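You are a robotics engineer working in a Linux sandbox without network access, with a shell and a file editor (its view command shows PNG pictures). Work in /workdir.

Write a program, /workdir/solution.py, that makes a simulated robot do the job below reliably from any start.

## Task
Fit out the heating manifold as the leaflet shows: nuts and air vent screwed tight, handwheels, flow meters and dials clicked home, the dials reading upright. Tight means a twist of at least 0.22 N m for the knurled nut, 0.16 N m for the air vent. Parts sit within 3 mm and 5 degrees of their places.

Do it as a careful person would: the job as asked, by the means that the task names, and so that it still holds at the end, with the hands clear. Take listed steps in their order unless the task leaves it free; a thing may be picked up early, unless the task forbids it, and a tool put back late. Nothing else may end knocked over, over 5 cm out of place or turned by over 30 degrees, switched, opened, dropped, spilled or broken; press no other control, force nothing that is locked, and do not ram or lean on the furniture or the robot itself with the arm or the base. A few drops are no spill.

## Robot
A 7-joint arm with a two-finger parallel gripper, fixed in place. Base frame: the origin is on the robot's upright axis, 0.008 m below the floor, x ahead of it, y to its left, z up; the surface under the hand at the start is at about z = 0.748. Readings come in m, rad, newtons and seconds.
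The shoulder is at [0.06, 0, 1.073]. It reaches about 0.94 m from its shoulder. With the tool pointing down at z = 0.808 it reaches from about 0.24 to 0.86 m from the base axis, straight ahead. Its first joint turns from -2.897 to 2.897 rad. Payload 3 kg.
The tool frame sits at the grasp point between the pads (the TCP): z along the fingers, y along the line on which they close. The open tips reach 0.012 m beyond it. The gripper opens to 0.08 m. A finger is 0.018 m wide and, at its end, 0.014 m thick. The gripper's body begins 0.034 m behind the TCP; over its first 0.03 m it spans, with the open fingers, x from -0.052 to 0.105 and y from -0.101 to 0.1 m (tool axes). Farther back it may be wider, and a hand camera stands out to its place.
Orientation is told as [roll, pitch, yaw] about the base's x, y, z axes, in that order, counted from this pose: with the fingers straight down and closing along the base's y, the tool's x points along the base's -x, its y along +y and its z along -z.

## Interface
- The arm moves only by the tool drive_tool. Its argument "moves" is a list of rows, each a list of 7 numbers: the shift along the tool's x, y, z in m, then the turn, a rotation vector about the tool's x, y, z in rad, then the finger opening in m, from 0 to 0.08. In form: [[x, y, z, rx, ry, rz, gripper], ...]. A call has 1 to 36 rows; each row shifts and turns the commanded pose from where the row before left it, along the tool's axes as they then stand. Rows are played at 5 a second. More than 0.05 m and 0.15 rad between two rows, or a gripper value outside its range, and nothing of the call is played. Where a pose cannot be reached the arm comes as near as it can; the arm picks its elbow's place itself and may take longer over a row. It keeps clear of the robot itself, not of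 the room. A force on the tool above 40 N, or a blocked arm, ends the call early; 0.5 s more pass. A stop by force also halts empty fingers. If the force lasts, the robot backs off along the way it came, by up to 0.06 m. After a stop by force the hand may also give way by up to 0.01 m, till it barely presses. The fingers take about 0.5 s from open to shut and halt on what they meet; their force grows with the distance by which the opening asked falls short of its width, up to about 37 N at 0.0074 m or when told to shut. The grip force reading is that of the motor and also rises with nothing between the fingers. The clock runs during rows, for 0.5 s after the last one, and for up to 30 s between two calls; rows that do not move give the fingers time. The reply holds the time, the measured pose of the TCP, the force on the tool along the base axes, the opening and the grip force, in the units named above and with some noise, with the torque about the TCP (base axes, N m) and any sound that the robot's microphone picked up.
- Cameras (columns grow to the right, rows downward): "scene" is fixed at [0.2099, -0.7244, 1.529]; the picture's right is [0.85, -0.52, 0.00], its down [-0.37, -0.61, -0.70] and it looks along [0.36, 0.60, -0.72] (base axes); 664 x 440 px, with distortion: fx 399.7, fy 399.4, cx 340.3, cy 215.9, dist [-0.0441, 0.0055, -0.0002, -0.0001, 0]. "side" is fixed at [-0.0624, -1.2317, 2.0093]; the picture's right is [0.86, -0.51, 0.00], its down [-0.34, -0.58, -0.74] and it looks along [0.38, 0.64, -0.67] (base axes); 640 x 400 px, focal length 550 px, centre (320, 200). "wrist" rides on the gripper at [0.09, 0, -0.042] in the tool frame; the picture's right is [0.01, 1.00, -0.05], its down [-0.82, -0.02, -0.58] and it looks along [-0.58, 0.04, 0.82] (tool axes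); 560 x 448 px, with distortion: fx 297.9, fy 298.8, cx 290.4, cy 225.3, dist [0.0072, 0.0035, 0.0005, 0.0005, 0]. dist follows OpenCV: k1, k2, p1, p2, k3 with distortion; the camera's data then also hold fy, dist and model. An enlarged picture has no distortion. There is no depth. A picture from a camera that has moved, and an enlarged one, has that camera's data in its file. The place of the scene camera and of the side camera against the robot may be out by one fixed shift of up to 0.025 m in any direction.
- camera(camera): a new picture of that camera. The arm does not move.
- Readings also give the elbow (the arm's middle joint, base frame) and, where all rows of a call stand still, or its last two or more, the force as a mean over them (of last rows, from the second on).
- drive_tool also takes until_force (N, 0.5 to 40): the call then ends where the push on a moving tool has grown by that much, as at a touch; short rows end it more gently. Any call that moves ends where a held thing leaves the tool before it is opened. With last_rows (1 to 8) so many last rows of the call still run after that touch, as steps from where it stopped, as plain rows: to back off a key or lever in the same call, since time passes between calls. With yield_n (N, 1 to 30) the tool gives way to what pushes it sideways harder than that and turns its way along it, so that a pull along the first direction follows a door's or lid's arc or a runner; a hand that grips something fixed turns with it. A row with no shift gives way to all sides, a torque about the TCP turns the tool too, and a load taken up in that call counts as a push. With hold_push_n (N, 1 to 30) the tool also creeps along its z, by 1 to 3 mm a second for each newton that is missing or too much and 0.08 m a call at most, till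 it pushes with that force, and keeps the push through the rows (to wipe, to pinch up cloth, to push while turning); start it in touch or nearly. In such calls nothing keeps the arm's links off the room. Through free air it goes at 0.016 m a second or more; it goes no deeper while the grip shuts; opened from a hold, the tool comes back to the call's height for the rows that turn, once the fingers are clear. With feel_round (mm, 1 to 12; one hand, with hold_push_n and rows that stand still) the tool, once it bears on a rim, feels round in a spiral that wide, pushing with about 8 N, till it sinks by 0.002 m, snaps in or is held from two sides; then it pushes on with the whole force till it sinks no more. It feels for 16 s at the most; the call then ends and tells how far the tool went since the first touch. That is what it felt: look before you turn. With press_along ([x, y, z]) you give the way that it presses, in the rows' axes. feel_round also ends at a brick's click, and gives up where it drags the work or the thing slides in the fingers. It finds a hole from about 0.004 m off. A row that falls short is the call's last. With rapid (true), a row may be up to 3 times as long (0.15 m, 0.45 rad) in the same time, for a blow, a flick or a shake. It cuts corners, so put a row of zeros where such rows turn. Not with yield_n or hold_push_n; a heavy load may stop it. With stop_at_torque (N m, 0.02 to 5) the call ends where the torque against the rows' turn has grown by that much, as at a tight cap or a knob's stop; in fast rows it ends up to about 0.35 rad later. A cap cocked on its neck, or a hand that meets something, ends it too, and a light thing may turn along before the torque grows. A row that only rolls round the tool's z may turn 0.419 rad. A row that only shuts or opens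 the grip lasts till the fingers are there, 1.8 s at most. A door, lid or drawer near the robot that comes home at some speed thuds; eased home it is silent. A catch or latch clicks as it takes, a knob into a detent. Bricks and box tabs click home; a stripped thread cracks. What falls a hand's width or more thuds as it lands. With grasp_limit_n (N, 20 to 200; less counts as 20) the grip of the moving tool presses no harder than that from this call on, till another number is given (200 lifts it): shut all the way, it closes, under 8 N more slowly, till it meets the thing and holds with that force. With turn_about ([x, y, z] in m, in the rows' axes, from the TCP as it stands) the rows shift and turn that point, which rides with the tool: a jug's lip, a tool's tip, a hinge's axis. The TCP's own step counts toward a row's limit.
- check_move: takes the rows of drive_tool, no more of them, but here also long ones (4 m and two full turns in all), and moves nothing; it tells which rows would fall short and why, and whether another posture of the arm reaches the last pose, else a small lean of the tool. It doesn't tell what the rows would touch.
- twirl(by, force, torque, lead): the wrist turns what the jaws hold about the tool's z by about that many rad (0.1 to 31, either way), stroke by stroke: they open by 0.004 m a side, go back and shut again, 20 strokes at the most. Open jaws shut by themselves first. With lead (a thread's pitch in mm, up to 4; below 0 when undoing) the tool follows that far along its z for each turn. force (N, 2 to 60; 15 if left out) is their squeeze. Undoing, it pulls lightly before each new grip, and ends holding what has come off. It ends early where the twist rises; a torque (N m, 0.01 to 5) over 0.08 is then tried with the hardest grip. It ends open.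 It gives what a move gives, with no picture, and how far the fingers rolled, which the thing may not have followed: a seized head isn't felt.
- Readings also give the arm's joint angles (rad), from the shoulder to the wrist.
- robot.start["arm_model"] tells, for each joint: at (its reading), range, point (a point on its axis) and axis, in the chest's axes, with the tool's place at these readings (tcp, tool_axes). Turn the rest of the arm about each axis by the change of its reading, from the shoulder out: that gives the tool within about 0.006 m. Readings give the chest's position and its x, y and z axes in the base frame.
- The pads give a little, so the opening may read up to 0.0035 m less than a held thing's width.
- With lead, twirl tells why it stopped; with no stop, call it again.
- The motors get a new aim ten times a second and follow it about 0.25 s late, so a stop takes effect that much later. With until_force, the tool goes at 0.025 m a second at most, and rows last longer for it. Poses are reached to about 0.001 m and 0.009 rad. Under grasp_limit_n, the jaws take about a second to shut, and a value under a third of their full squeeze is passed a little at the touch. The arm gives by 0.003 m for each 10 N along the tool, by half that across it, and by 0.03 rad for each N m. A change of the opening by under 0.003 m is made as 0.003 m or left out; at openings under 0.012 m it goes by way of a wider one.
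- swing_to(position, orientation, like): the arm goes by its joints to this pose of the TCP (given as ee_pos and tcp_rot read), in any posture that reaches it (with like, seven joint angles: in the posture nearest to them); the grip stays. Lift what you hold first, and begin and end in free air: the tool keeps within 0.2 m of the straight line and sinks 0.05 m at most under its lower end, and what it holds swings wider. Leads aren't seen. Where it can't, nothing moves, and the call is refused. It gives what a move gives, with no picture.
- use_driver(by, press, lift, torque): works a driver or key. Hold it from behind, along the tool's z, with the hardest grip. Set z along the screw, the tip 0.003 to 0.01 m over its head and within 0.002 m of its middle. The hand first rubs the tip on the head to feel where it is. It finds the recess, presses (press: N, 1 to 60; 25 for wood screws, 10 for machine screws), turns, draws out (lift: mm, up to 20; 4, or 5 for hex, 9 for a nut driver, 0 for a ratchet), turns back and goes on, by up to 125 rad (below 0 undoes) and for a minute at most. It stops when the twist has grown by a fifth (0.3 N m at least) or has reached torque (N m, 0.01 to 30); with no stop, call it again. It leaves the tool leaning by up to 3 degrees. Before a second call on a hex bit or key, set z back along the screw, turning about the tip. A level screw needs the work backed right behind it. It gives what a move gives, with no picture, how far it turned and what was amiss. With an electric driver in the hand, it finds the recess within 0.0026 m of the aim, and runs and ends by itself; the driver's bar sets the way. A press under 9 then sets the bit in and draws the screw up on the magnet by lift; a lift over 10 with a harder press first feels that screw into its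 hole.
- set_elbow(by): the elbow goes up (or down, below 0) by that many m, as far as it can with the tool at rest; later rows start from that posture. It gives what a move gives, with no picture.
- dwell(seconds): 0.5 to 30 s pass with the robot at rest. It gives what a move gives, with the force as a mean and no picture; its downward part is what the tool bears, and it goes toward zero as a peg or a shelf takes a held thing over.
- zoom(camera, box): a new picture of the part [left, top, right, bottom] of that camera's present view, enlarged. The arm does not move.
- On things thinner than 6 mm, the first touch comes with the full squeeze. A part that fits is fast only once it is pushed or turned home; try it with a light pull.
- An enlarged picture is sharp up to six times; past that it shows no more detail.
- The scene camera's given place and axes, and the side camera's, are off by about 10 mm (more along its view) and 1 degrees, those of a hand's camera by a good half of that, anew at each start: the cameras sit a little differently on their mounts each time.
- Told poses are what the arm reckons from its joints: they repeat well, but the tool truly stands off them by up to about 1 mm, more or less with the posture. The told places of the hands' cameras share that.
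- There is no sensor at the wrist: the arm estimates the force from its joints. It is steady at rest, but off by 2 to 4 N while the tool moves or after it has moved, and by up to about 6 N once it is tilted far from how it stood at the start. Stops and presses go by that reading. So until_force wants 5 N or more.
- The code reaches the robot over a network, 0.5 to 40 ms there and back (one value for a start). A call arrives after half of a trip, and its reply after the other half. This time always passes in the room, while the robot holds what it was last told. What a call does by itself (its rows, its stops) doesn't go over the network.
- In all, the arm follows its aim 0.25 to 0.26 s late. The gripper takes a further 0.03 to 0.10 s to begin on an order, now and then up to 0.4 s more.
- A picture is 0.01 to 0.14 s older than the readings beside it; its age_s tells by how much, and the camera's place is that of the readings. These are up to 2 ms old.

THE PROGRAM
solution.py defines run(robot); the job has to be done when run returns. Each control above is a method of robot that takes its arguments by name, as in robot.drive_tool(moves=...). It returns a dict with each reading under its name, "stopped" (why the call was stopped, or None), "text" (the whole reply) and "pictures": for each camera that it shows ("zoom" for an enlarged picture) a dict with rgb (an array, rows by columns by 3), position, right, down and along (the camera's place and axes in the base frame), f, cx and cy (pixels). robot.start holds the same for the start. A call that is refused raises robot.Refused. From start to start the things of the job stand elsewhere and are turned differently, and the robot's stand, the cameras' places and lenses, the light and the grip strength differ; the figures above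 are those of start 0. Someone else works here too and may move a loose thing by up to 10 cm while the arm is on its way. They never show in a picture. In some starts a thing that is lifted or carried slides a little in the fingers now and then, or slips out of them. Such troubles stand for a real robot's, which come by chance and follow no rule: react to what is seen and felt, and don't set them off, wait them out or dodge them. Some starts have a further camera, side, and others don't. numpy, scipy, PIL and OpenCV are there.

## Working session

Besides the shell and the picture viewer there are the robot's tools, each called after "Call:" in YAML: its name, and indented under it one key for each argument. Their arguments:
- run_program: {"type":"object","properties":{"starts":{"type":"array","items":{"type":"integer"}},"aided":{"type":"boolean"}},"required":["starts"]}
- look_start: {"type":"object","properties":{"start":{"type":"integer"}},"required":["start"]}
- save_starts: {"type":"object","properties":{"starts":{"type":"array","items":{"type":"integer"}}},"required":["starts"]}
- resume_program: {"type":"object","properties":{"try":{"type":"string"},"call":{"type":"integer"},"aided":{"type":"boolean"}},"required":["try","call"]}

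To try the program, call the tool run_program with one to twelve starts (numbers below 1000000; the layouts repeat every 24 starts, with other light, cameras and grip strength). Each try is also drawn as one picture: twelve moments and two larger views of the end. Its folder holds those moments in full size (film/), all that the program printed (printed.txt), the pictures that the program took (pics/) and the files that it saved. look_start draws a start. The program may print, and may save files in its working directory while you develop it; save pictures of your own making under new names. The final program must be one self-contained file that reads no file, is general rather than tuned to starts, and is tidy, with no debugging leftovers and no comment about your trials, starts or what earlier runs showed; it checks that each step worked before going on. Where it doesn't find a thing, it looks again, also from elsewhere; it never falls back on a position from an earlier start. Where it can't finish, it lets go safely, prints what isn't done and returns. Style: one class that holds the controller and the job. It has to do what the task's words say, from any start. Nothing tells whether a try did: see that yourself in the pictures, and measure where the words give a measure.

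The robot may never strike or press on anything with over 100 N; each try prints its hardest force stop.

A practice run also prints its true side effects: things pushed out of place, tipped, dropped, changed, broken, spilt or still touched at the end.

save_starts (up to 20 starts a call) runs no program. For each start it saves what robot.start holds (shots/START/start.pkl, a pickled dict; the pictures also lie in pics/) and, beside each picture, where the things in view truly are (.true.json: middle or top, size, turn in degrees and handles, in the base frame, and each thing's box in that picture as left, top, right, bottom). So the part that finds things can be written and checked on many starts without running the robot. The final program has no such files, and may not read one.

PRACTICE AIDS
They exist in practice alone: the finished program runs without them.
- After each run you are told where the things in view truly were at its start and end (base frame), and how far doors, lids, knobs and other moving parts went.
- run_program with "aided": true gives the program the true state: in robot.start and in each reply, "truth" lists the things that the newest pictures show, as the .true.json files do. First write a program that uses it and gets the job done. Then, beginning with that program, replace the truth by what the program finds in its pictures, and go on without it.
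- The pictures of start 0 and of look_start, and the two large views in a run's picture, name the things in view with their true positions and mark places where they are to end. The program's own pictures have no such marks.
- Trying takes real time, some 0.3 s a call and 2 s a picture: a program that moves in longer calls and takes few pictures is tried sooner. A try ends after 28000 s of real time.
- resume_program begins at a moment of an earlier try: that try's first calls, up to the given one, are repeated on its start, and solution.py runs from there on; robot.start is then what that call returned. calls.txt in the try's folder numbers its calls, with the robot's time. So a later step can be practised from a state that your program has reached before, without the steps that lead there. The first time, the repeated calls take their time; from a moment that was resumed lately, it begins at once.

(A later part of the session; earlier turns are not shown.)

View /workdir/tmp/a.png

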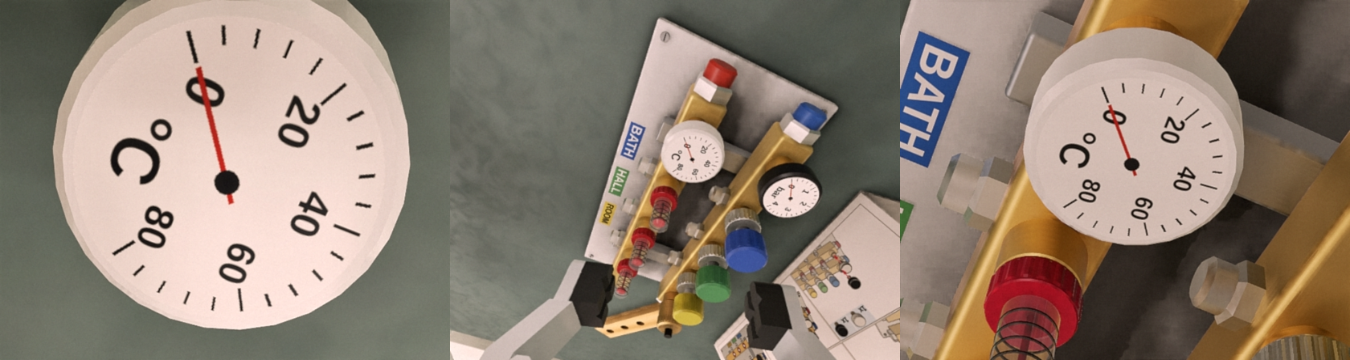

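```bash
cd /workdir && ls && wc -l src/* && cat src/e_job.py
```

```text
cal0.py
dev
exp
lm.py
mont.py
pics
prof.py
runs
shots
solution.py
src
start0
tmp
truth.py
vt.py
  363 src/a_head.py
  151 src/b_arm.py
  450 src/c_see.py
  299 src/d_plan.py
  243 src/e_job.py
 1506 total
    # ---- Taking and setting down

    def approach(self, goal):
        """Brings the hand over the next part until a close look bears out a plan for it."""
        plan, views = self.choose(goal), []
        for _ in range(4):
            if not plan:
                break
            self.map_obstacles(plan.part)
            self.rise()
            self.tried.append(plan.grip)
            self.swing(plan.grip.reach.posture)
            self.set_jaws(plan.grip.opening)
            self.go(self.lookout(plan.part, plan.grip), plan.grip.axes)
            part = self.inspect(plan.part, views)
            self.tried.pop()
            moved = np.linalg.norm(part.pose[:2] - plan.part.pose[:2]) > 0.03
            plan = self.plan(part, goal)
            if plan and not moved and angle_between(self.axes, plan.grip.axes) < 0.35:
                return plan
        raise RuntimeError(f'no {goal.kind} was found that the fingers can get at')

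    def take(self, plan):
        """Lowers the open fingers round a part, closes them on it and lifts it."""
        part, grip = plan.part, plan.grip
        anyhow = plan.place.target.tilt is None     # it is only to be moved aside
        self.jaws = grip.opening
        self.tried.append(grip)
        self.go(np.r_[grip.position[:2], self.position[2]], grip.axes, speed=0.08, within=0.0012)
        if self.feel_down(grip.position, force=10, speed=0.025):
            raise RuntimeError(f'the fingers met something beside the {grip.kind}')
        self.set_jaws(0)
        grip.foot[::2] = ((part.foot - self.position) @ self.axes)[::2]
        if not (0.004 if anyhow else grip.width - 0.005) < self.opening < grip.width + 0.003:
            self.set_jaws(grip.opening)
            raise RuntimeError(f'the fingers did not close on the {grip.kind}')
        self.parts = [other for other in self.parts if other is not part]
        self.held, opening = self.tried.pop(), self.opening
        self.rise()
        if self.opening < opening - 0.0009 and not anyhow:
            self.feel_down(grip.position, force=8, speed=0.025)
            self.release()
            raise RuntimeError(f'the {grip.kind} slid to the edge of the pads')

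    def carry(self, place, above):
        """Carries the held part to some height above its place."""
        self.swing(place.posture)
        self.go(place.position + above * Z, place.axes, speed=0.1)

    def release(self):
        self.held = None
        self.set_jaws(self.opening + 0.013)
        self.rise()

    def set_down(self, place):
        """Puts the held part on the bench and notes how it should now lie."""
        grip, target = self.held, place.target
        self.carry(place, 0.035)
        self.feel_down(place.position - 0.004 * Z, force=6, speed=0.008)
        axis = self.axes @ grip.axis
        middle = self.position + self.axes @ grip.foot + axis * middle_of(grip.kind) * self.scale
        tilt = grip.tilt if target.tilt is None else target.tilt
        pose = np.r_[middle[:2], heading(axis)]
        (foot,), (axis,) = self.resting(grip.kind, tilt, pose[None])
        self.parts += [Record(kind=grip.kind, tilt=tilt, pose=pose, foot=foot, axis=axis, edges=1)]
        self.release()

    # ---- Fitting

    def foot_height(self, grip):
        """The height of the gripped part's foot above the bench, in nominal millimetres."""
        return (self.position + self.axes @ grip.foot - self.origin)[2] / self.scale

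    def enclosed(self):
        """Whether something keeps the held part from moving either way along the closing line."""
        position, blocked = self.position, []
        for side in (0.006, -0.006):
            blocked.append(self.feel_down(position + side * self.axes[:, 1], force=6, speed=0.008))
            self.move(position, speed=0.02)
        return all(blocked)

    def enter(self, place):
        """Lowers the held part onto its seat, feeling round for it if it stops on a rim."""
        grip, kind = self.held, KINDS[self.held.kind]
        self.carry(place, (kind.meet - kind.home + 22) * self.scale)
        base, self.sounds = place.position - kind.home * self.scale * Z, ''
        for aside in (0, 0.003, -0.003):
            start = base + unit(np.cross(place.axes[:, 1], Z)) * aside
            self.go(start + (kind.meet + 10) * self.scale * Z, place.axes, 0.03, within=0.001)
            self.feel_down(start + (kind.home - 1) * self.scale * Z, force=7)
            for felt in range(4):
                if felt:
                    self.feel_round()
                off = np.linalg.norm((self.position - start)[:2])
                # A part that has slid in the fingers reads high, but the seat keeps it in place.
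                allowance = 4 if felt and off < 0.002 else 0
                if off < 0.0065 and self.foot_height(grip) < kind.entered + allowance:
                    # One that was taken lying slides across its axis and can miss the seat.
                    if grip.tilt and not self.enclosed():
                        raise RuntimeError(f'the {grip.kind} came down beside its seat')
                    return
                if off > 0.004:
                    break
            self.go(np.r_[self.position[:2], base[2] + (kind.meet + 10) * self.scale], speed=0.03)
        raise RuntimeError(f'the {grip.kind} did not go onto its seat')

    def withstands(self, twist):
        """Whether the part between the open fingers stands up to a twist before they slip."""
        for _ in range(6):
            turned = self.robot.drive_tool(moves=[[0] * 7] * 2 + [[0, 0, 0, 0, 0, 0.02, 0]] * 5)
            if turned['moment'][2] - self.set_jaws(self.jaws)['moment'][2] > twist:
                return True
        return False

    def screw_tight(self):
        """Turns the held part until the twist has risen, and checks that it ran down first."""
        grip, kind, self.held = self.held, KINDS[self.held.kind], None
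        level = self.origin[2] + (kind.home + kind.holds[0][3] + 2) * self.scale
        position = np.r_[(self.position + self.axes @ grip.foot)[:2], level]
        rolled = stops = 0
        self.set_jaws(grip.width + 0.012)
        for _ in range(9):
            unwind = np.clip(self.joints[6] - STROKE_START, -3, 3)
            self.go(position, turn(2, heading(-self.axes[:, 0]) + unwind) @ DOWN, speed=0.03)
            reply = self.read(self.robot.twirl(by=float(np.clip(27 - rolled, 6, 17)), force=25,
                                               torque=SCREW_TWIST, lead=1.5))
            rolled, stops = rolled + reply['fingers rolled'], stops + bool(reply['stopped'])
            tight = ('twist' in str(reply['stopped'])
                     or rolled > 24 and self.withstands(1.15 * kind.twist))
            if tight or stops == 3:
                break
        self.set_jaws(self.jaws)
        self.rise()
        if not tight or rolled < 10:
            raise RuntimeError(f'the {grip.kind} did not screw down tight')

    def set_upright(self):
        """Leaves the held dial in its socket, turned until it is seen to read upright."""
        grip, position = self.held, self.position
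        foot = position + self.axes @ grip.foot
        for tolerance in (2, 2, 3, 3, 4):
            self.release()
            up = self.read_dial(self.look(), grip.kind, foot)
            error, locked = heading(turn(2, -up) @ self.frame[:, 1]), 'snap' in self.sounds
            if abs(error) < np.radians(5 if locked else tolerance):
                return
            if locked or self.feel_down(position, force=10, speed=0.025):
                break
            self.set_jaws(0)
            self.held = grip
            self.move(position, turn(2, error) @ self.axes)
        raise RuntimeError(f'the {grip.kind} does not read upright')

    def click_home(self, seat):
        """Presses the held part until it clicks, if need be with the closed fingertips."""
        kind = self.held.kind
        if kind in DIALS:
            self.set_upright()
        else:
            self.feel_down(self.position - 0.018 * Z, force=28, speed=0.006)
            self.release()
        top = seat + PROFILES[kind][-1][1] * self.scale * Z
        for force in (28, 34):
            if 'snap' not in self.sounds:
                self.hover(self.overhead(top, DOWN), heading(-self.axes[:, 0]))
                self.set_jaws(0)
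                self.go(top + (FINGERTIP + 0.02) * Z, within=0.001)
                self.feel_down(top - 0.008 * Z, force=force, speed=0.006)
                self.rise()
        if 'snap' not in self.sounds:
            raise RuntimeError(f'the {kind} did not click')

    def fit(self, kind, station):
        """Fetches a part and fixes it at its station; after a mishap it looks the bench over."""
        goal = Record(kind=kind, foot=self.on_manifold([*station, KINDS[kind].home]), axis=Z,
                      tilt=0, short=0)
        mishaps = surveys = 0
        for _ in range(30):
            try:
                if surveys < mishaps:
                    self.empty_hand()
                    self.survey(mishaps)
                    surveys = mishaps
                plan = self.approach(goal)
                self.take(plan)
                if plan.place.target is goal:
                    self.enter(plan.place)
                    break
                self.set_down(plan.place)
            except (RuntimeError, self.robot.Refused):
                mishaps += 1
                if mishaps == 10:
                    raise
        else:
            raise RuntimeError(f'the {kind} could not be taken the right way round')
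        if KINDS[kind].fixing == 'thread':
            self.screw_tight()
        elif KINDS[kind].fixing == 'click':
            self.click_home(goal.foot)
        else:
            self.release()
        self.fitted.append(goal)

    def empty_hand(self):
        """Lifts the hand clear and puts down what it holds, if need be where it came from."""
        self.rise()
        if self.held:
            grip, target = self.held, Record(foot=None, tilt=None, short=0)
            self.set_down(self.placing(grip, target) or Record(
                position=grip.position, axes=grip.axes, posture=grip.reach.posture, target=target))

    # ---- The job

    def prepare(self):
        """Finds the manifold and all parts; returns the handwheels in the circuits' order."""
        overview = self.find_manifold()
        self.calibrate(overview)
        wheels = self.read_labels(self.remount(overview))
        self.fixtures = [self.on_manifold(box_corners(box)) for box in MANIFOLD]
        self.survey()
        return wheels

    def run(self):
        steps = []
        try:
            wheels = self.prepare()
            steps += [(kind, (x, REAR)) for kind in ('valve insert', 'knurled nut')
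                      for x in CIRCUITS]
            steps += [('air vent', (VENT_X, REAR))]
            steps += [(kind, (x, REAR)) for kind, x in zip(wheels, CIRCUITS)]
            steps += [('flow meter', (x, FRONT)) for x in CIRCUITS]
            steps += [(kind, (DIAL_X, y)) for kind, y in zip(DIALS, (REAR, FRONT))]
            for step in steps:
                self.fit(*step)
        except (RuntimeError, self.robot.Refused) as trouble:
            left = ', '.join(kind for kind, _ in steps[len(self.fitted):]) or 'all parts'
            print(f'Stopped because {trouble}. Not fitted: {left}.')
            with contextlib.suppress(RuntimeError, self.robot.Refused):
                self.empty_hand()


def run(robot):
    ManifoldFitter(robot).run()
```

```bash
cd /workdir && cat src/a_head.py src/b_arm.py
```

```text
"""Fits out the heating manifold with a seven-joint arm, its gripper and its wrist camera.

The manifold serves as the target against which the wrist camera is calibrated. Loose parts are
found by matching their shapes to colours and edges, and grips are planned over a height map of
the bench. A part that cannot be taken the right way round is set down and taken again.

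Shapes are given in millimetres at nominal size; places are in metres in the base frame.
"""
import contextlib
import functools
import itertools
from types import SimpleNamespace as Record

import cv2
import numpy as np
from scipy.optimize import least_squares
from scipy.spatial.transform import Rotation

MM = 0.001
X, Y, Z = np.eye(3)
DOWN = np.diag([-1.0, 1.0, -1.0])

# The arm: joint ranges and the links from shoulder to elbow, wrist and tool.
JOINT_RANGE = np.array([[-2.86, 2.86], [-1.72, 1.72], [-2.86, 2.86], [0.11, 3.03],
                        [-2.86, 2.86], [-0.57, 3.12], [-3.64, 2.07]])
SHOULDER = np.array([0.06, 0, 1.073])
UPPER_ARM = np.array([0.0825, 0, 0.316])
FOREARM = np.array([-0.0825, 0, 0.384])
WRIST_TO_TOOL = np.array([-0.088, 0, 0.207])
FINGERTIP = 0.012
WIDE_OPEN = 0.08
ROUGH_BENCH = 0.748     # the bench's height to a centimetre; the camera finds it exactly

# Boxes are (x0, x1, y0, y1, z0, z1). A finger's y counts outward from its pad.
FINGER = [(-9, 9, 0, 14, -6, 12), (-10, 10, 2, 21, -14, -6), (-10, 10, 4, 26, -34, -14)]
HAND = [(-19, 19, -101, 101, -60, -34), (-25, 25, -104, 104, -85, -60),
        (-32, 32, -104, 104, -126, -85), (-52, -30, -16, 16, -83, -47),
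        (76, 96, -15, 15, -70, -41), (96, 110, -15, 15, -70, -52), (30, 80, -8, 8, -95, -60),
        (-45, 45, -50, 90, -200, -110)]

# The manifold: x runs along the bars, y away from the labels, z up from the bench.
FRONT, REAR = -40, 40
CIRCUITS = (-60, 0, 60)
DIAL_X, VENT_X, LABEL_Y, RIM = -122, 122, -86, 75
SOCKETS = np.array([(x, y, 0.0) for y in (REAR, FRONT) for x in (DIAL_X, *CIRCUITS)])
MANIFOLD = ([(-176, 176, -100, 76, 0, 8), (114, 130, 32, 48, 61, 71)]
            + [(x - 10, x + 10, -62, 62, 8, 31) for x in (-90, 90)]
            + [(-166, 156, y - 15, y + 15, 31, 61) for y in (FRONT, REAR)]
            + [(x - 12, x + 12, y - 12, y + 12, 61, RIM) for x, y, _ in SOCKETS]
            + [(x - 9, x + 9, y - 33, y - 15, 37, 55) for x in CIRCUITS for y in (FRONT, REAR)])

# Materials: mean and spread of (brightness, redness, blueness), as logarithms against the bench.
BENCH, SHADOW, BRASS, STEM, WOOD, LIGHT, GREY, DARK, RED, BLUE, GREEN, YELLOW = range(12)
MATERIALS = np.float32([
    [(0.00, 0.00, 0.00), (0.12, 0.022, 0.028)], [(-0.40, -0.01, -0.02), (0.35, 0.026, 0.035)],
    [(0.20, 0.25, -0.38), (0.42, 0.09, 0.18)], [(-0.35, 0.23, -0.36), (0.60, 0.11, 0.22)],
    [(0.35, 0.27, -0.23), (0.45, 0.08, 0.13)], [(0.60, 0.13, 0.05), (0.32, 0.06, 0.08)],
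    [(-0.05, 0.13, 0.03), (0.35, 0.11, 0.07)], [(-1.10, 0.11, 0.03), (0.55, 0.07, 0.08)],
    [(-0.25, 0.95, -0.16), (0.42, 0.28, 0.32)], [(-0.10, -0.32, 0.55), (0.55, 0.14, 0.16)],
    [(-0.10, -0.32, -0.37), (0.55, 0.11, 0.15)], [(0.30, 0.23, -0.65), (0.45, 0.09, 0.18)]])
WHEEL_COLOURS = {'blue handwheel': BLUE, 'green handwheel': GREEN, 'yellow handwheel': YELLOW}

# Flat faces are (corner, first side, second side, material); the first one is the best seen.
MANIFOLD_FACES = [((-176, -100, 8), (352, 0, 0), (0, 30, 0), LIGHT),
                  ((-176, -130, 0), (352, 0, 0), (0, 25, 0), BENCH),
                  ((-144, -55, 61), (288, 0, 0), (0, 30, 0), BRASS),
                  ((-144, 25, 61), (288, 0, 0), (0, 30, 0), BRASS)]
LEAFLET_FACES = [((-210, -96, 2), (420, 0, 0), (0, 160, 261), LIGHT),
                 ((-210, -96, 0), (0, 193, 0), (420, 0, 0), LIGHT)]
BLOCK_FACES = [[((-100, -w / 2, h), (200, 0, 0), (0, w, 0), WOOD),
                ((-100, -w / 2, 0), (200, 0, 0), (0, 0, h), WOOD),
                ((-100, w / 2, 0), (0, 0, h), (200, 0, 0), WOOD),
                ((100, -w / 2, 0), (0, w, 0), (0, 0, h), WOOD),
                ((-100, -w / 2, 0), (0, 0, h), (0, w, 0), WOOD)] for w, h in ((50, 18), (18, 50))]

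# Round things, from the foot up: (radius, height, material of the stretch that follows).
PROFILES = {
    'socket': [(0, 63, BRASS), (12, 63, BRASS), (12, 75.2, BRASS), (8.2, 74.5, STEM),
               (0, 74.5, STEM)],
    'valve insert': [(0, 0, BRASS), (7.8, 0, STEM), (7.8, 15, BRASS), (10.5, 15, BRASS),
                     (10.5, 19, BRASS), (6, 19, LIGHT), (6, 34.5, LIGHT), (3, 34.5, LIGHT),
                     (3, 45, LIGHT), (0, 45, LIGHT)],
    'knurled nut': [(0, 11.5, DARK), (6.6, 11.5, GREY), (12.3, 0, LIGHT), (15.9, 0, GREY),
                    (15.9, 14.4, LIGHT), (6.6, 14.4, DARK), (0, 14.4, DARK)],
    'air vent': [(0, 0, STEM), (9, 0, BRASS), (11.7, 0, BRASS), (11.7, 12.5, BRASS),
                 (16, 15.5, BRASS), (16, 45, BRASS), (14, 47, BRASS), (4.5, 47, DARK),
                 (4.5, 56, DARK), (0, 56, DARK)],
    'flow meter': [(0, 0, BRASS), (7.8, 0, STEM), (7.8, 16.5, RED), (11.8, 16.5, RED),
                   (11.8, 26.7, RED), (7.5, 26.7, GREY), (7.5, 55, RED), (0, 55, RED)],
    **{name: [(0, 2, DARK), (3.3, 2, paint), (5.4, 0, paint), (17, 0, paint), (17, 19.5, paint),
              (15, 22, paint), (0, 22, paint)] for name, paint in WHEEL_COLOURS.items()},
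    **{name: [(0, 0, BRASS), (7.8, 0, STEM), (7.8, 14, STEM), (11, 14, STEM), (11, 23.8, case),
              (22, 23.8, case), (22, 37, case), (19.5, 39, LIGHT), (0, 39, LIGHT)]
       for name, case in (('pressure gauge', DARK), ('thermometer', LIGHT))}}
SLENDER = ('valve insert', 'flow meter')    # these go into a socket from a leaning hand too
POLISHED = ('knurled nut',)                 # their steep faces mirror the bench
DIALS = ('pressure gauge', 'thermometer')
NEEDLE_FROM_UP = np.radians(124.5)
FACETS = 32     # round a dial's case; gripped between two of them it would turn

# rests: tilts in degrees in which a part can lie; rocks: from how far off it settles upright.
# holds: (radius, lower end, upper end) of a band to grip, and the height of the tool on it.
# meet, entered, home: the foot's height where it meets its seat, is surely in it, and ends.
KINDS = {
    'valve insert': Record(count=3, rests=(0, 80, 105), rocks=10, holds=[(6, 19, 35, 35.5)],
                           meet=RIM, entered=66, home=60, fixing='loose'),
    'knurled nut': Record(count=3, rests=(0, 90, 180), rocks=15,
                          holds=[(16, 0, 15, 12), (16, 0, 15, 20)],
                          meet=106, entered=77, home=68, fixing='thread', twist=0.22),
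    'air vent': Record(count=1, rests=(0, 90, 180), rocks=10,
                       holds=[(16, 15, 46, 40), (16, 15, 46, 28)],
                       meet=70.5, entered=68, home=60, fixing='thread', twist=0.16),
    'flow meter': Record(count=3, rests=(0, 99, 180), rocks=5,
                         holds=[(7.5, 27, 56, 44), (7.5, 27, 56, 53), (12, 16, 27, 22)],
                         meet=RIM, entered=67, home=59, fixing='click'),
    **{name: Record(count=1, rests=(0, 90, 180), rocks=15, holds=[(17, 0, 19, 12), (17, 0, 19, 22)],
                    meet=106, entered=101, home=96, fixing='click') for name in WHEEL_COLOURS},
    **{name: Record(count=1, rests=(0, 59, 90, 180), rocks=5, holds=[(22, 22, 37, 34)],
                    meet=RIM, entered=67, home=61, fixing='click') for name in DIALS}}

# The height map: cell size, half its width, and the margins by which obstacles are grown.
CELL, MAP_REACH = 0.0015, 0.75
MARGINS = (0, 0.0015, 0.0045, 0.009, 0.018)
TRAVEL_HEIGHT = 0.155
NEAREST_LOOKOUT = 0.46  # any nearer to its base, the arm folds up to look straight down
SCREW_TWIST = 0.3
STROKE_START = -2.0     # the last joint's angle from which screwing strokes stay off its ends


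def unit(vector):
    return vector / np.maximum(np.linalg.norm(vector, axis=-1, keepdims=True), 1e-9)


def heading(vector):
    return np.arctan2(vector[1], vector[0])


def turn(axis, angle):
    """Rotation matrices about the x, y or z axis (0, 1, 2) for any array of angles."""
    angle = np.asarray(angle, float)
    i, j = (axis + 1) % 3, (axis + 2) % 3
    matrix = np.zeros(angle.shape + (3, 3))
    matrix[..., axis, axis] = 1
    matrix[..., i, i] = matrix[..., j, j] = np.cos(angle)
    matrix[..., j, i], matrix[..., i, j] = np.sin(angle), -np.sin(angle)
    return matrix


def rotation(vector):
    return Rotation.from_rotvec(vector).as_matrix()


def angle_between(axes, other):
    return np.arccos(np.clip(((axes * other).sum() - 1) / 2, -1, 1))


def rotated(points, matrices):
    return points @ np.swapaxes(matrices, -1, -2)


def box_corners(box, margin=0):
    return np.array(list(itertools.product(*(np.reshape(box, (3, 2)) + [-margin, margin]))))


def box_points(boxes, spacing):
    """Points on the surfaces of boxes."""
    points = []
    for box in boxes:
        ends = np.reshape(box, (3, 2))
        ticks = [np.linspace(a, b, int(np.ceil((b - a) / spacing)) + 1) for a, b in ends]
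        for axis in range(3):
            grid = np.meshgrid(*ticks[:axis], ends[axis], *ticks[axis + 1:])
            points.append(np.stack(grid, -1).reshape(-1, 3))
    return np.unique(np.concatenate(points), axis=0)


def search(score, guess, span, count, rounds=7):
    """The best parameters within guess +- span and their score, by ever closer sampling."""
    random = np.random.default_rng(0)
    best, span = np.array([guess], float), np.array(span, float)
    for index in range(rounds):
        size = max(count // 4, 50) if index else count
        trials = best[random.integers(len(best), size=size)]
        trials = np.r_[best, trials + random.uniform(-1, 1, trials.shape) * span]
        scores = np.concatenate([score(trials[i:i + 500]) for i in range(0, len(trials), 500)])
        best = trials[np.argsort(-scores)[:max(3, size // 60)]]
        span = span * (0.55 if index else 0.28)
    return best[0], scores.max()


def forward(joints):
    """The tool's place and axes, the elbow and the wrist for one posture or many."""
    q = np.asarray(joints, float).T
    upper = turn(2, q[0]) @ turn(1, q[1]) @ turn(2, q[2])
    fore = upper @ turn(1, q[3])
    hand = fore @ turn(2, q[4]) @ turn(1, q[5])
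    elbow = SHOULDER + upper @ UPPER_ARM
    wrist = elbow + fore @ FOREARM
    return wrist + hand @ WRIST_TO_TOOL, hand @ turn(2, q[6]), elbow, wrist


def inverse(position, axes):
    """Elbow-up postures that reach a tool pose, solved for a fan of angles of the last joint."""
    reach = axes.T @ (position - SHOULDER)
    q7 = np.tile(np.radians(np.arange(0, 360, 2)) - heading(reach), 2)
    span = turn(2, q7) @ reach - WRIST_TO_TOOL
    upper, fore = np.linalg.norm(UPPER_ARM), np.linalg.norm(FOREARM)
    with np.errstate(invalid='ignore'):
        q4 = (np.arccos(((span ** 2).sum(1) - upper ** 2 - fore ** 2) / (2 * upper * fore))
              + np.arccos(unit(UPPER_ARM) @ unit(FOREARM)))
        arm = turn(1, -q4) @ UPPER_ARM + FOREARM
        sine = -span[:, 1] / arm[:, 0]
        cosine = np.repeat([1, -1], len(q7) // 2) * np.sqrt(1 - sine ** 2)
    q5 = np.arctan2(sine, cosine)
    q6 = np.arctan2(arm[:, 0] * cosine, arm[:, 2]) - np.arctan2(span[:, 0], span[:, 2])
    q4, q5, q6, q7 = np.array([q4, q5, q6, q7])[:, np.abs(q5) < 1.7]
    ball = axes @ turn(2, -q7) @ turn(1, -q6) @ turn(2, -q5) @ turn(1, -q4)
    postures = np.concatenate([
        np.c_[np.arctan2(sign * ball[:, 1, 2], sign * ball[:, 0, 2]),
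              sign * np.arccos(np.clip(ball[:, 2, 2], -1, 1)),
              np.arctan2(sign * ball[:, 2, 1], -sign * ball[:, 2, 0]), q4, q5, q6, q7]
        for sign in (1, -1)])
    low, high = JOINT_RANGE.T
    postures = (postures - low) % (2 * np.pi) + low
    return postures[((postures > low + 0.08) & (postures < high - 0.08)).all(1)
                    & (np.abs(postures[:, 2]) < 1.1)]


def between_pads(points):
    """Which points, given in the tool frame, the pads meet as they close."""
    return (np.abs(points[:, ::2] - [0, 0.0025]) < 0.0085).all(1)


def middle_of(kind):
    """The height of a round part's centre of volume above its foot."""
    radius, height, _ = np.array(PROFILES[kind]).T
    slices = np.diff(height) * (radius[1:] + radius[:-1]) ** 2
    return slices @ (height[1:] + height[:-1]) / 2 / slices.sum()


@functools.cache
def skin(kind):
    """Points spiralling over a round part, their normals scaled by area, and their materials."""
    radius, height, material = np.array(PROFILES[kind]).T
    ends = np.r_[0, np.cumsum(np.hypot(np.diff(radius), np.diff(height)))]
    way = np.arange(0.01, ends[-1], 0.02)
    stretch, r = np.searchsorted(ends, way) - 1, np.interp(way, ends, radius)[:, None]
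    outward = turn(2, np.arange(len(way)) * np.pi * (3 - 5 ** 0.5))[:, :, 0]
    normals = unit(outward * np.diff(height)[stretch, None] - Z * np.diff(radius)[stretch, None])
    points = outward * r + Z * np.interp(way, ends, height)[:, None]
    return points, normals * r * 2 * np.pi * 0.02, material[stretch].astype(int)


def visible(kind, points, eye):
    """Which points of a round part are not hidden from the eye by the part itself."""
    section = np.zeros((400, 150), np.uint8)
    cv2.fillPoly(section, [np.int32(np.array(PROFILES[kind])[:, :2] * 5 + [0, 5])], 1)
    rays = points[:, None] + unit(eye - points)[:, None] * np.arange(1.5, 50, 1.5)[:, None]
    rows = np.clip(rays[..., 2] * 5 + 5, 0, 399).astype(int)
    columns = np.minimum(np.hypot(rays[..., 0], rays[..., 1]) * 5 + 2, 149).astype(int)
    return ~section[rows, columns].any(1)


@functools.cache
def patches(kind):
    """A round part's points, normals, materials and seen areas, every ten degrees off its axis."""
    points, normals, materials = skin(kind)
    sights = []
    for direction in turn(1, np.radians(np.arange(0, 181, 10)))[:, :, 2]:
        area = np.cumsum(np.maximum(normals @ direction, 0))
        picked = np.searchsorted(area, (np.arange(120) + 0.5) / 120 * area[-1])
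        seen = visible(kind, points[picked], 300 * direction)
        sights.append((points[picked], unit(normals[picked]), materials[picked],
                       seen * area[-1] / 120))
    return [np.array(column) for column in zip(*sights)]


def facing(foot, axis, eye):
    """A round part's frame with z along its axis and x towards the eye."""
    side = unit(np.cross(axis, eye - foot))
    return np.stack(np.broadcast_arrays(np.cross(side, axis), side, axis), -1)


def project(view, points):
    local = (points - view.eye) @ (view.axes @ view.lens.T)
    return local[..., :2] / np.maximum(local[..., 2:], MM)


def unproject(view, pixels, height):
    """Where the rays through pixels meet a level plane."""
    rays = np.insert(pixels, 2, 1, -1) @ np.linalg.inv(view.axes @ view.lens.T)
    return view.eye + rays * (height - view.eye[2]) / np.minimum(rays[..., 2:], -0.01)


def in_picture(view, points):
    pixels = project(view, points)
    return ((pixels > 5) & (pixels < np.array(view.rgb.shape[1::-1]) - 5)).all(-1)


def sample(view, image, points):
    """An image's values at a two-dimensional array of points in space."""
    return cv2.remap(image, np.float32(project(view, points)), None, cv2.INTER_LINEAR)


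def odds_at(view, points, materials):
    pixels = np.clip(project(view, points) + 0.5, 0, np.array(view.rgb.shape[1::-1]) - 1)
    return view.odds[pixels[..., 1].astype(int), pixels[..., 0].astype(int), materials]


def silhouette(view, solids):
    """The pixels covered by convex solids, each given by points that span it."""
    mask = np.zeros(view.rgb.shape[:2], np.uint8)
    for points in solids:
        depth = (points - view.eye) @ view.axes[:, 2] - 0.005
        cuts = [(points[i] * depth[j] - points[j] * depth[i]) / (depth[j] - depth[i])
                for i in np.flatnonzero(depth < 0) for j in np.flatnonzero(depth > 0)]
        if (depth > 0).any():
            pixels = project(view, np.vstack([points[depth > 0], *cuts]))
            cv2.fillConvexPoly(mask, cv2.convexHull(np.int32(pixels + 0.5)), 1)
    return mask > 0


def edge_map(rgb, blur):
    """The colour gradient's structure tensor, evened out for local contrast and grain."""
    image = cv2.GaussianBlur(np.log(np.float32(rgb) + 40), (0, 0), blur)
    dx, dy = (cv2.Scharr(image, -1, order, 1 - order, scale=1 / 32) for order in (1, 0))
    tensor = np.dstack([(dx * dx).sum(2), (dx * dy).sum(2), (dy * dy).sum(2)])
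    energy = tensor[..., 0] + tensor[..., 2]
    around = cv2.GaussianBlur(energy, (0, 0), 3 * blur) + 8 * np.median(energy) + 1e-5
    return tensor / around[..., None]


def edge_match(view, points, tangents):
    """A function that tells how well slightly moved copies of these edges lie on seen ones."""
    along = unit(project(view, points + tangents * MM) - project(view, points))
    across = np.c_[along[:, 1] ** 2, -2 * along[:, 0] * along[:, 1], along[:, 0] ** 2]
    across *= in_picture(view, points)[:, None]
    count = max(across.any(1).sum(), len(points) / 4)

    def match(copies, coarse=False):
        tensor = sample(view, view.edges[coarse], copies)
        return np.sqrt(np.maximum((tensor * across).sum(-1), 0)).sum(-1) / count
    return match


def against_bench(rgb, bench):
    """Brightness, redness and blueness of each pixel against the bench's own colour there."""
    tone = np.log(cv2.GaussianBlur(np.float32(rgb), (0, 0), 0.8) + 8)
    tone = tone @ np.float32([[1 / 3, 1, 0], [1 / 3, -1, -1], [1 / 3, 0, 1]])
    y, x = np.float32(np.indices(bench.shape)) / 300 - 1
    basis = np.dstack([x ** i * y ** j for i in range(3) for j in range(3 - i)])
    step = bench.sum() // 5000 + 1
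    terms, tones = basis[bench][::step], tone[bench][::step]
    trials = tones[::len(tones) // 60 + 1]
    votes = (np.linalg.norm((tones - trials[:, None]) / [4, 1, 1], axis=2) < 0.05).sum(1)
    usual, shading = trials[votes.argmax()], np.zeros((6, 3), np.float32)
    for _ in range(4):
        alike = np.linalg.norm((tones - usual - terms @ shading) / [4, 1, 1], axis=1) < 0.07
        normal = terms[alike].T @ terms[alike] + 5 * np.eye(6, dtype=np.float32)
        shading = np.linalg.solve(normal, terms[alike].T @ (tones[alike] - usual))
    return tone - usual - basis @ shading


class ManifoldFitter:
    """The controller and the job. A step that does not work raises RuntimeError."""

    def __init__(self, robot):
        self.robot = robot
        self.finger_points = box_points(FINGER, 4.6) * MM
        self.hand_points = box_points(HAND, 10) * MM
        self.mount = np.zeros(6)                    # error of the wrist camera's told pose
        self.origin = ROUGH_BENCH * Z               # the manifold's foot, at bench height
        self.frame, self.scale = np.eye(3), MM      # its axes; metres per nominal millimetre
        self.fixtures, self.blocks = [], []         # convex solids on the bench
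        self.parts, self.fitted = [], []
        self.tried = []                             # grips that came to nothing
        self.heights, self.spots = None, []
        self.held, self.jaws, self.sounds = None, WIDE_OPEN, ''
        self.aim = np.zeros(3), DOWN                # the pose that the arm was last told to hold
        self.read(robot.start)
        wrist = robot.start['pictures']['wrist']
        self.camera = np.array([wrist['position'] - self.position, wrist['along']]) @ self.axes

    # ---- Moving the arm

    def read(self, reply):
        """Takes in the readings of a reply and notices when the held part has gone."""
        self.position = np.array(reply['ee_pos'], float)
        self.axes = Rotation.from_euler('xyz', reply['tcp_rot']).as_matrix() @ DOWN
        self.joints = np.array(reply['joint angles'], float)
        self.opening = reply['opening']
        self.sounds += str(reply.get('heard', ''))
        # Friction keeps the tool a little off its aim; any more means that the aim was reset.
        position, axes = self.aim
        self.aim = (np.where(np.abs(position - self.position) < 0.001, position, self.position),
                    axes if angle_between(axes, self.axes) < 0.015 else self.axes)
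        if self.held and self.opening < 0.003:
            kind, self.held = self.held.kind, None
            raise RuntimeError(f'the {kind} slipped out of the fingers')
        return reply

    def move(self, position, axes=None, speed=0.15, rest=2, **options):
        """Drives the tool along a straight line; tells whether it was stopped on the way."""
        start, frame = self.aim
        axes = frame if axes is None else axes
        shift, twist = (position - start) @ frame, Rotation.from_matrix(frame.T @ axes).as_rotvec()
        count = max(np.linalg.norm(shift) / (0.2 * speed), np.linalg.norm(twist) / 0.12)
        count = int(np.clip(np.ceil(count), 1, 36 - rest))
        rows, shifted, turned = [], np.zeros(3), np.zeros(3)
        for share in np.arange(1, count + 1) / count:
            # Rows are played to four decimals, so each makes up for the rounding before it.
            step = np.round(rotation(turned).T @ (shift * share - shifted), 4)
            spin = np.round(twist * share - turned, 4)
            shifted, turned = shifted + rotation(turned) @ step, turned + spin
            rows.append([*step.tolist(), *spin.tolist(), self.jaws])
        rows += [[0] * 6 + [self.jaws]] * rest
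        self.aim = position, axes
        return bool(self.read(self.robot.drive_tool(moves=rows, **options))['stopped'])

    def go(self, position, axes=None, speed=0.15, within=0.003):
        """Moves through free air and corrects until the tool reads as being there."""
        for _ in range(3):
            if self.move(position, axes, speed):
                raise RuntimeError('the arm was stopped on its way')
            if np.linalg.norm(position - self.position) < within:
                return
        if np.linalg.norm(position - self.position) > within + 0.003:
            raise RuntimeError('the arm fell short of a pose')

    def feel_down(self, position, force=8, speed=0.012):
        """Moves gently until something is touched; tells whether it was."""
        return self.move(position, speed=speed, rest=0, until_force=force)

    def feel_round(self):
        self.read(self.robot.drive_tool(moves=[[0] * 6 + [self.jaws]] * 5, hold_push_n=8,
                                        feel_round=5, press_along=(-self.axes[2]).tolist()))

    def set_jaws(self, opening):
        self.jaws = float(np.clip(opening, 0, WIDE_OPEN))
        return self.read(self.robot.drive_tool(moves=[[0] * 6 + [self.jaws]] * 2))

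    def overhead(self, position, axes):
        """The place above a pose from which the hand and its load pass over everything."""
        hang = max(0.04, -(self.hand_points @ axes[2]).min())
        return np.r_[position[:2], max(position[2], self.origin[2] + TRAVEL_HEIGHT + hang)]

    def rise(self):
        target = self.overhead(self.position, self.axes)
        if target[2] > self.position[2] + 0.005:
            self.go(target, speed=0.12, within=0.02)

    def swing(self, posture):
        if not self.try_swing(posture):
            raise RuntimeError('the arm found no free way')

    def try_swing(self, posture):
        """Goes to a posture by the joints, by a higher or nearer way if the direct one is tight."""
        end, lift = self.drawn_in(posture), np.array([0, -0.3, 0, 0, 0, 0, 0])
        for least, detour in itertools.product((5, 4, 3), range(8)):
            start = self.drawn_in(self.joints)
            middle = (start + end) / 2
            near = np.array([heading(forward(middle)[3]), -0.1, 0, 2.2, 0, 0.9, middle[6]])
            detours = [[], [middle + lift / 2], [middle + lift], [near], [start + lift, end + lift],
                       [near + lift], [start + lift, near, end + lift],
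                       [start + lift, near + lift, end + lift]]
            stops = [start, *detours[detour], end]
            if min(map(self.swing_room, stops, stops[1:])) >= least:
                with contextlib.suppress(self.robot.Refused):
                    for last, joints in itertools.pairwise([self.joints, *stops, posture]):
                        if joints is not last:
                            self.swing_straight(joints)
                    return True
        return False

    def drawn_in(self, posture):
        """A posture itself or, if the hand is hemmed in there, a like one nearer to the base."""
        if self.swing_room(posture, posture) == len(MARGINS):
            return posture
        position, axes = forward(posture)[:2]
        return min(inverse(position * [0.88, 0.88, 1] + 0.03 * Z, axes),
                   key=lambda other: np.abs(other - posture).max(), default=posture)

    def swing_straight(self, posture):
        """Turns all joints evenly to a posture, in legs over which the tool's path bends little."""
        for count in range(1, 7):
            stops = np.linspace(self.joints, posture, count + 1)
            paths = [forward(np.linspace(*leg, 20))[0] for leg in itertools.pairwise(stops)]
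            if all(np.linalg.norm(path - np.linspace(path[0], path[-1], 20), axis=1).max() < 0.15
                   and path[:, 2].min() > path[[0, -1], 2].min() - 0.03 for path in paths):
                break
        for joints in stops[1:]:
            position, axes = forward(joints)[:2]
            angles = Rotation.from_matrix(axes @ DOWN).as_euler('xyz')
            reply = self.robot.swing_to(position=position.tolist(), orientation=angles.tolist(),
                                        like=joints.tolist())
            self.aim = position, axes
            if self.read(reply)['stopped']:
                raise RuntimeError('the arm was stopped in a swing')

    def swing_room(self, start, end):
        """The least room round the hand and its load between two postures."""
        places, axes = forward(np.linspace(start, end, 40))[:2]
        points = np.r_[self.hand_points, box_points([(-40, 40, -55, 55, 0, 45)], 20) * MM]
        return self.room((rotated(points, axes) + places[:, None]).reshape(-1, 3))

    def hover(self, position, yaw, pitch=0.0):
        """Swings to a pose in free air, as near to the place and the yaw as the arm can."""
        for share, change in itertools.product((1, 0.9, 0.8), (0, 0.3, -0.3, 0.7, -0.7, 1.3, -1.3)):
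            axes = turn(2, yaw + change) @ turn(1, pitch) @ DOWN
            reach = self.reach(position * [share, share, 1], axes, from_above=False)
            if (reach and self.swing_room(reach.posture, reach.posture) == len(MARGINS)
                    and self.try_swing(reach.posture)):
                break
```

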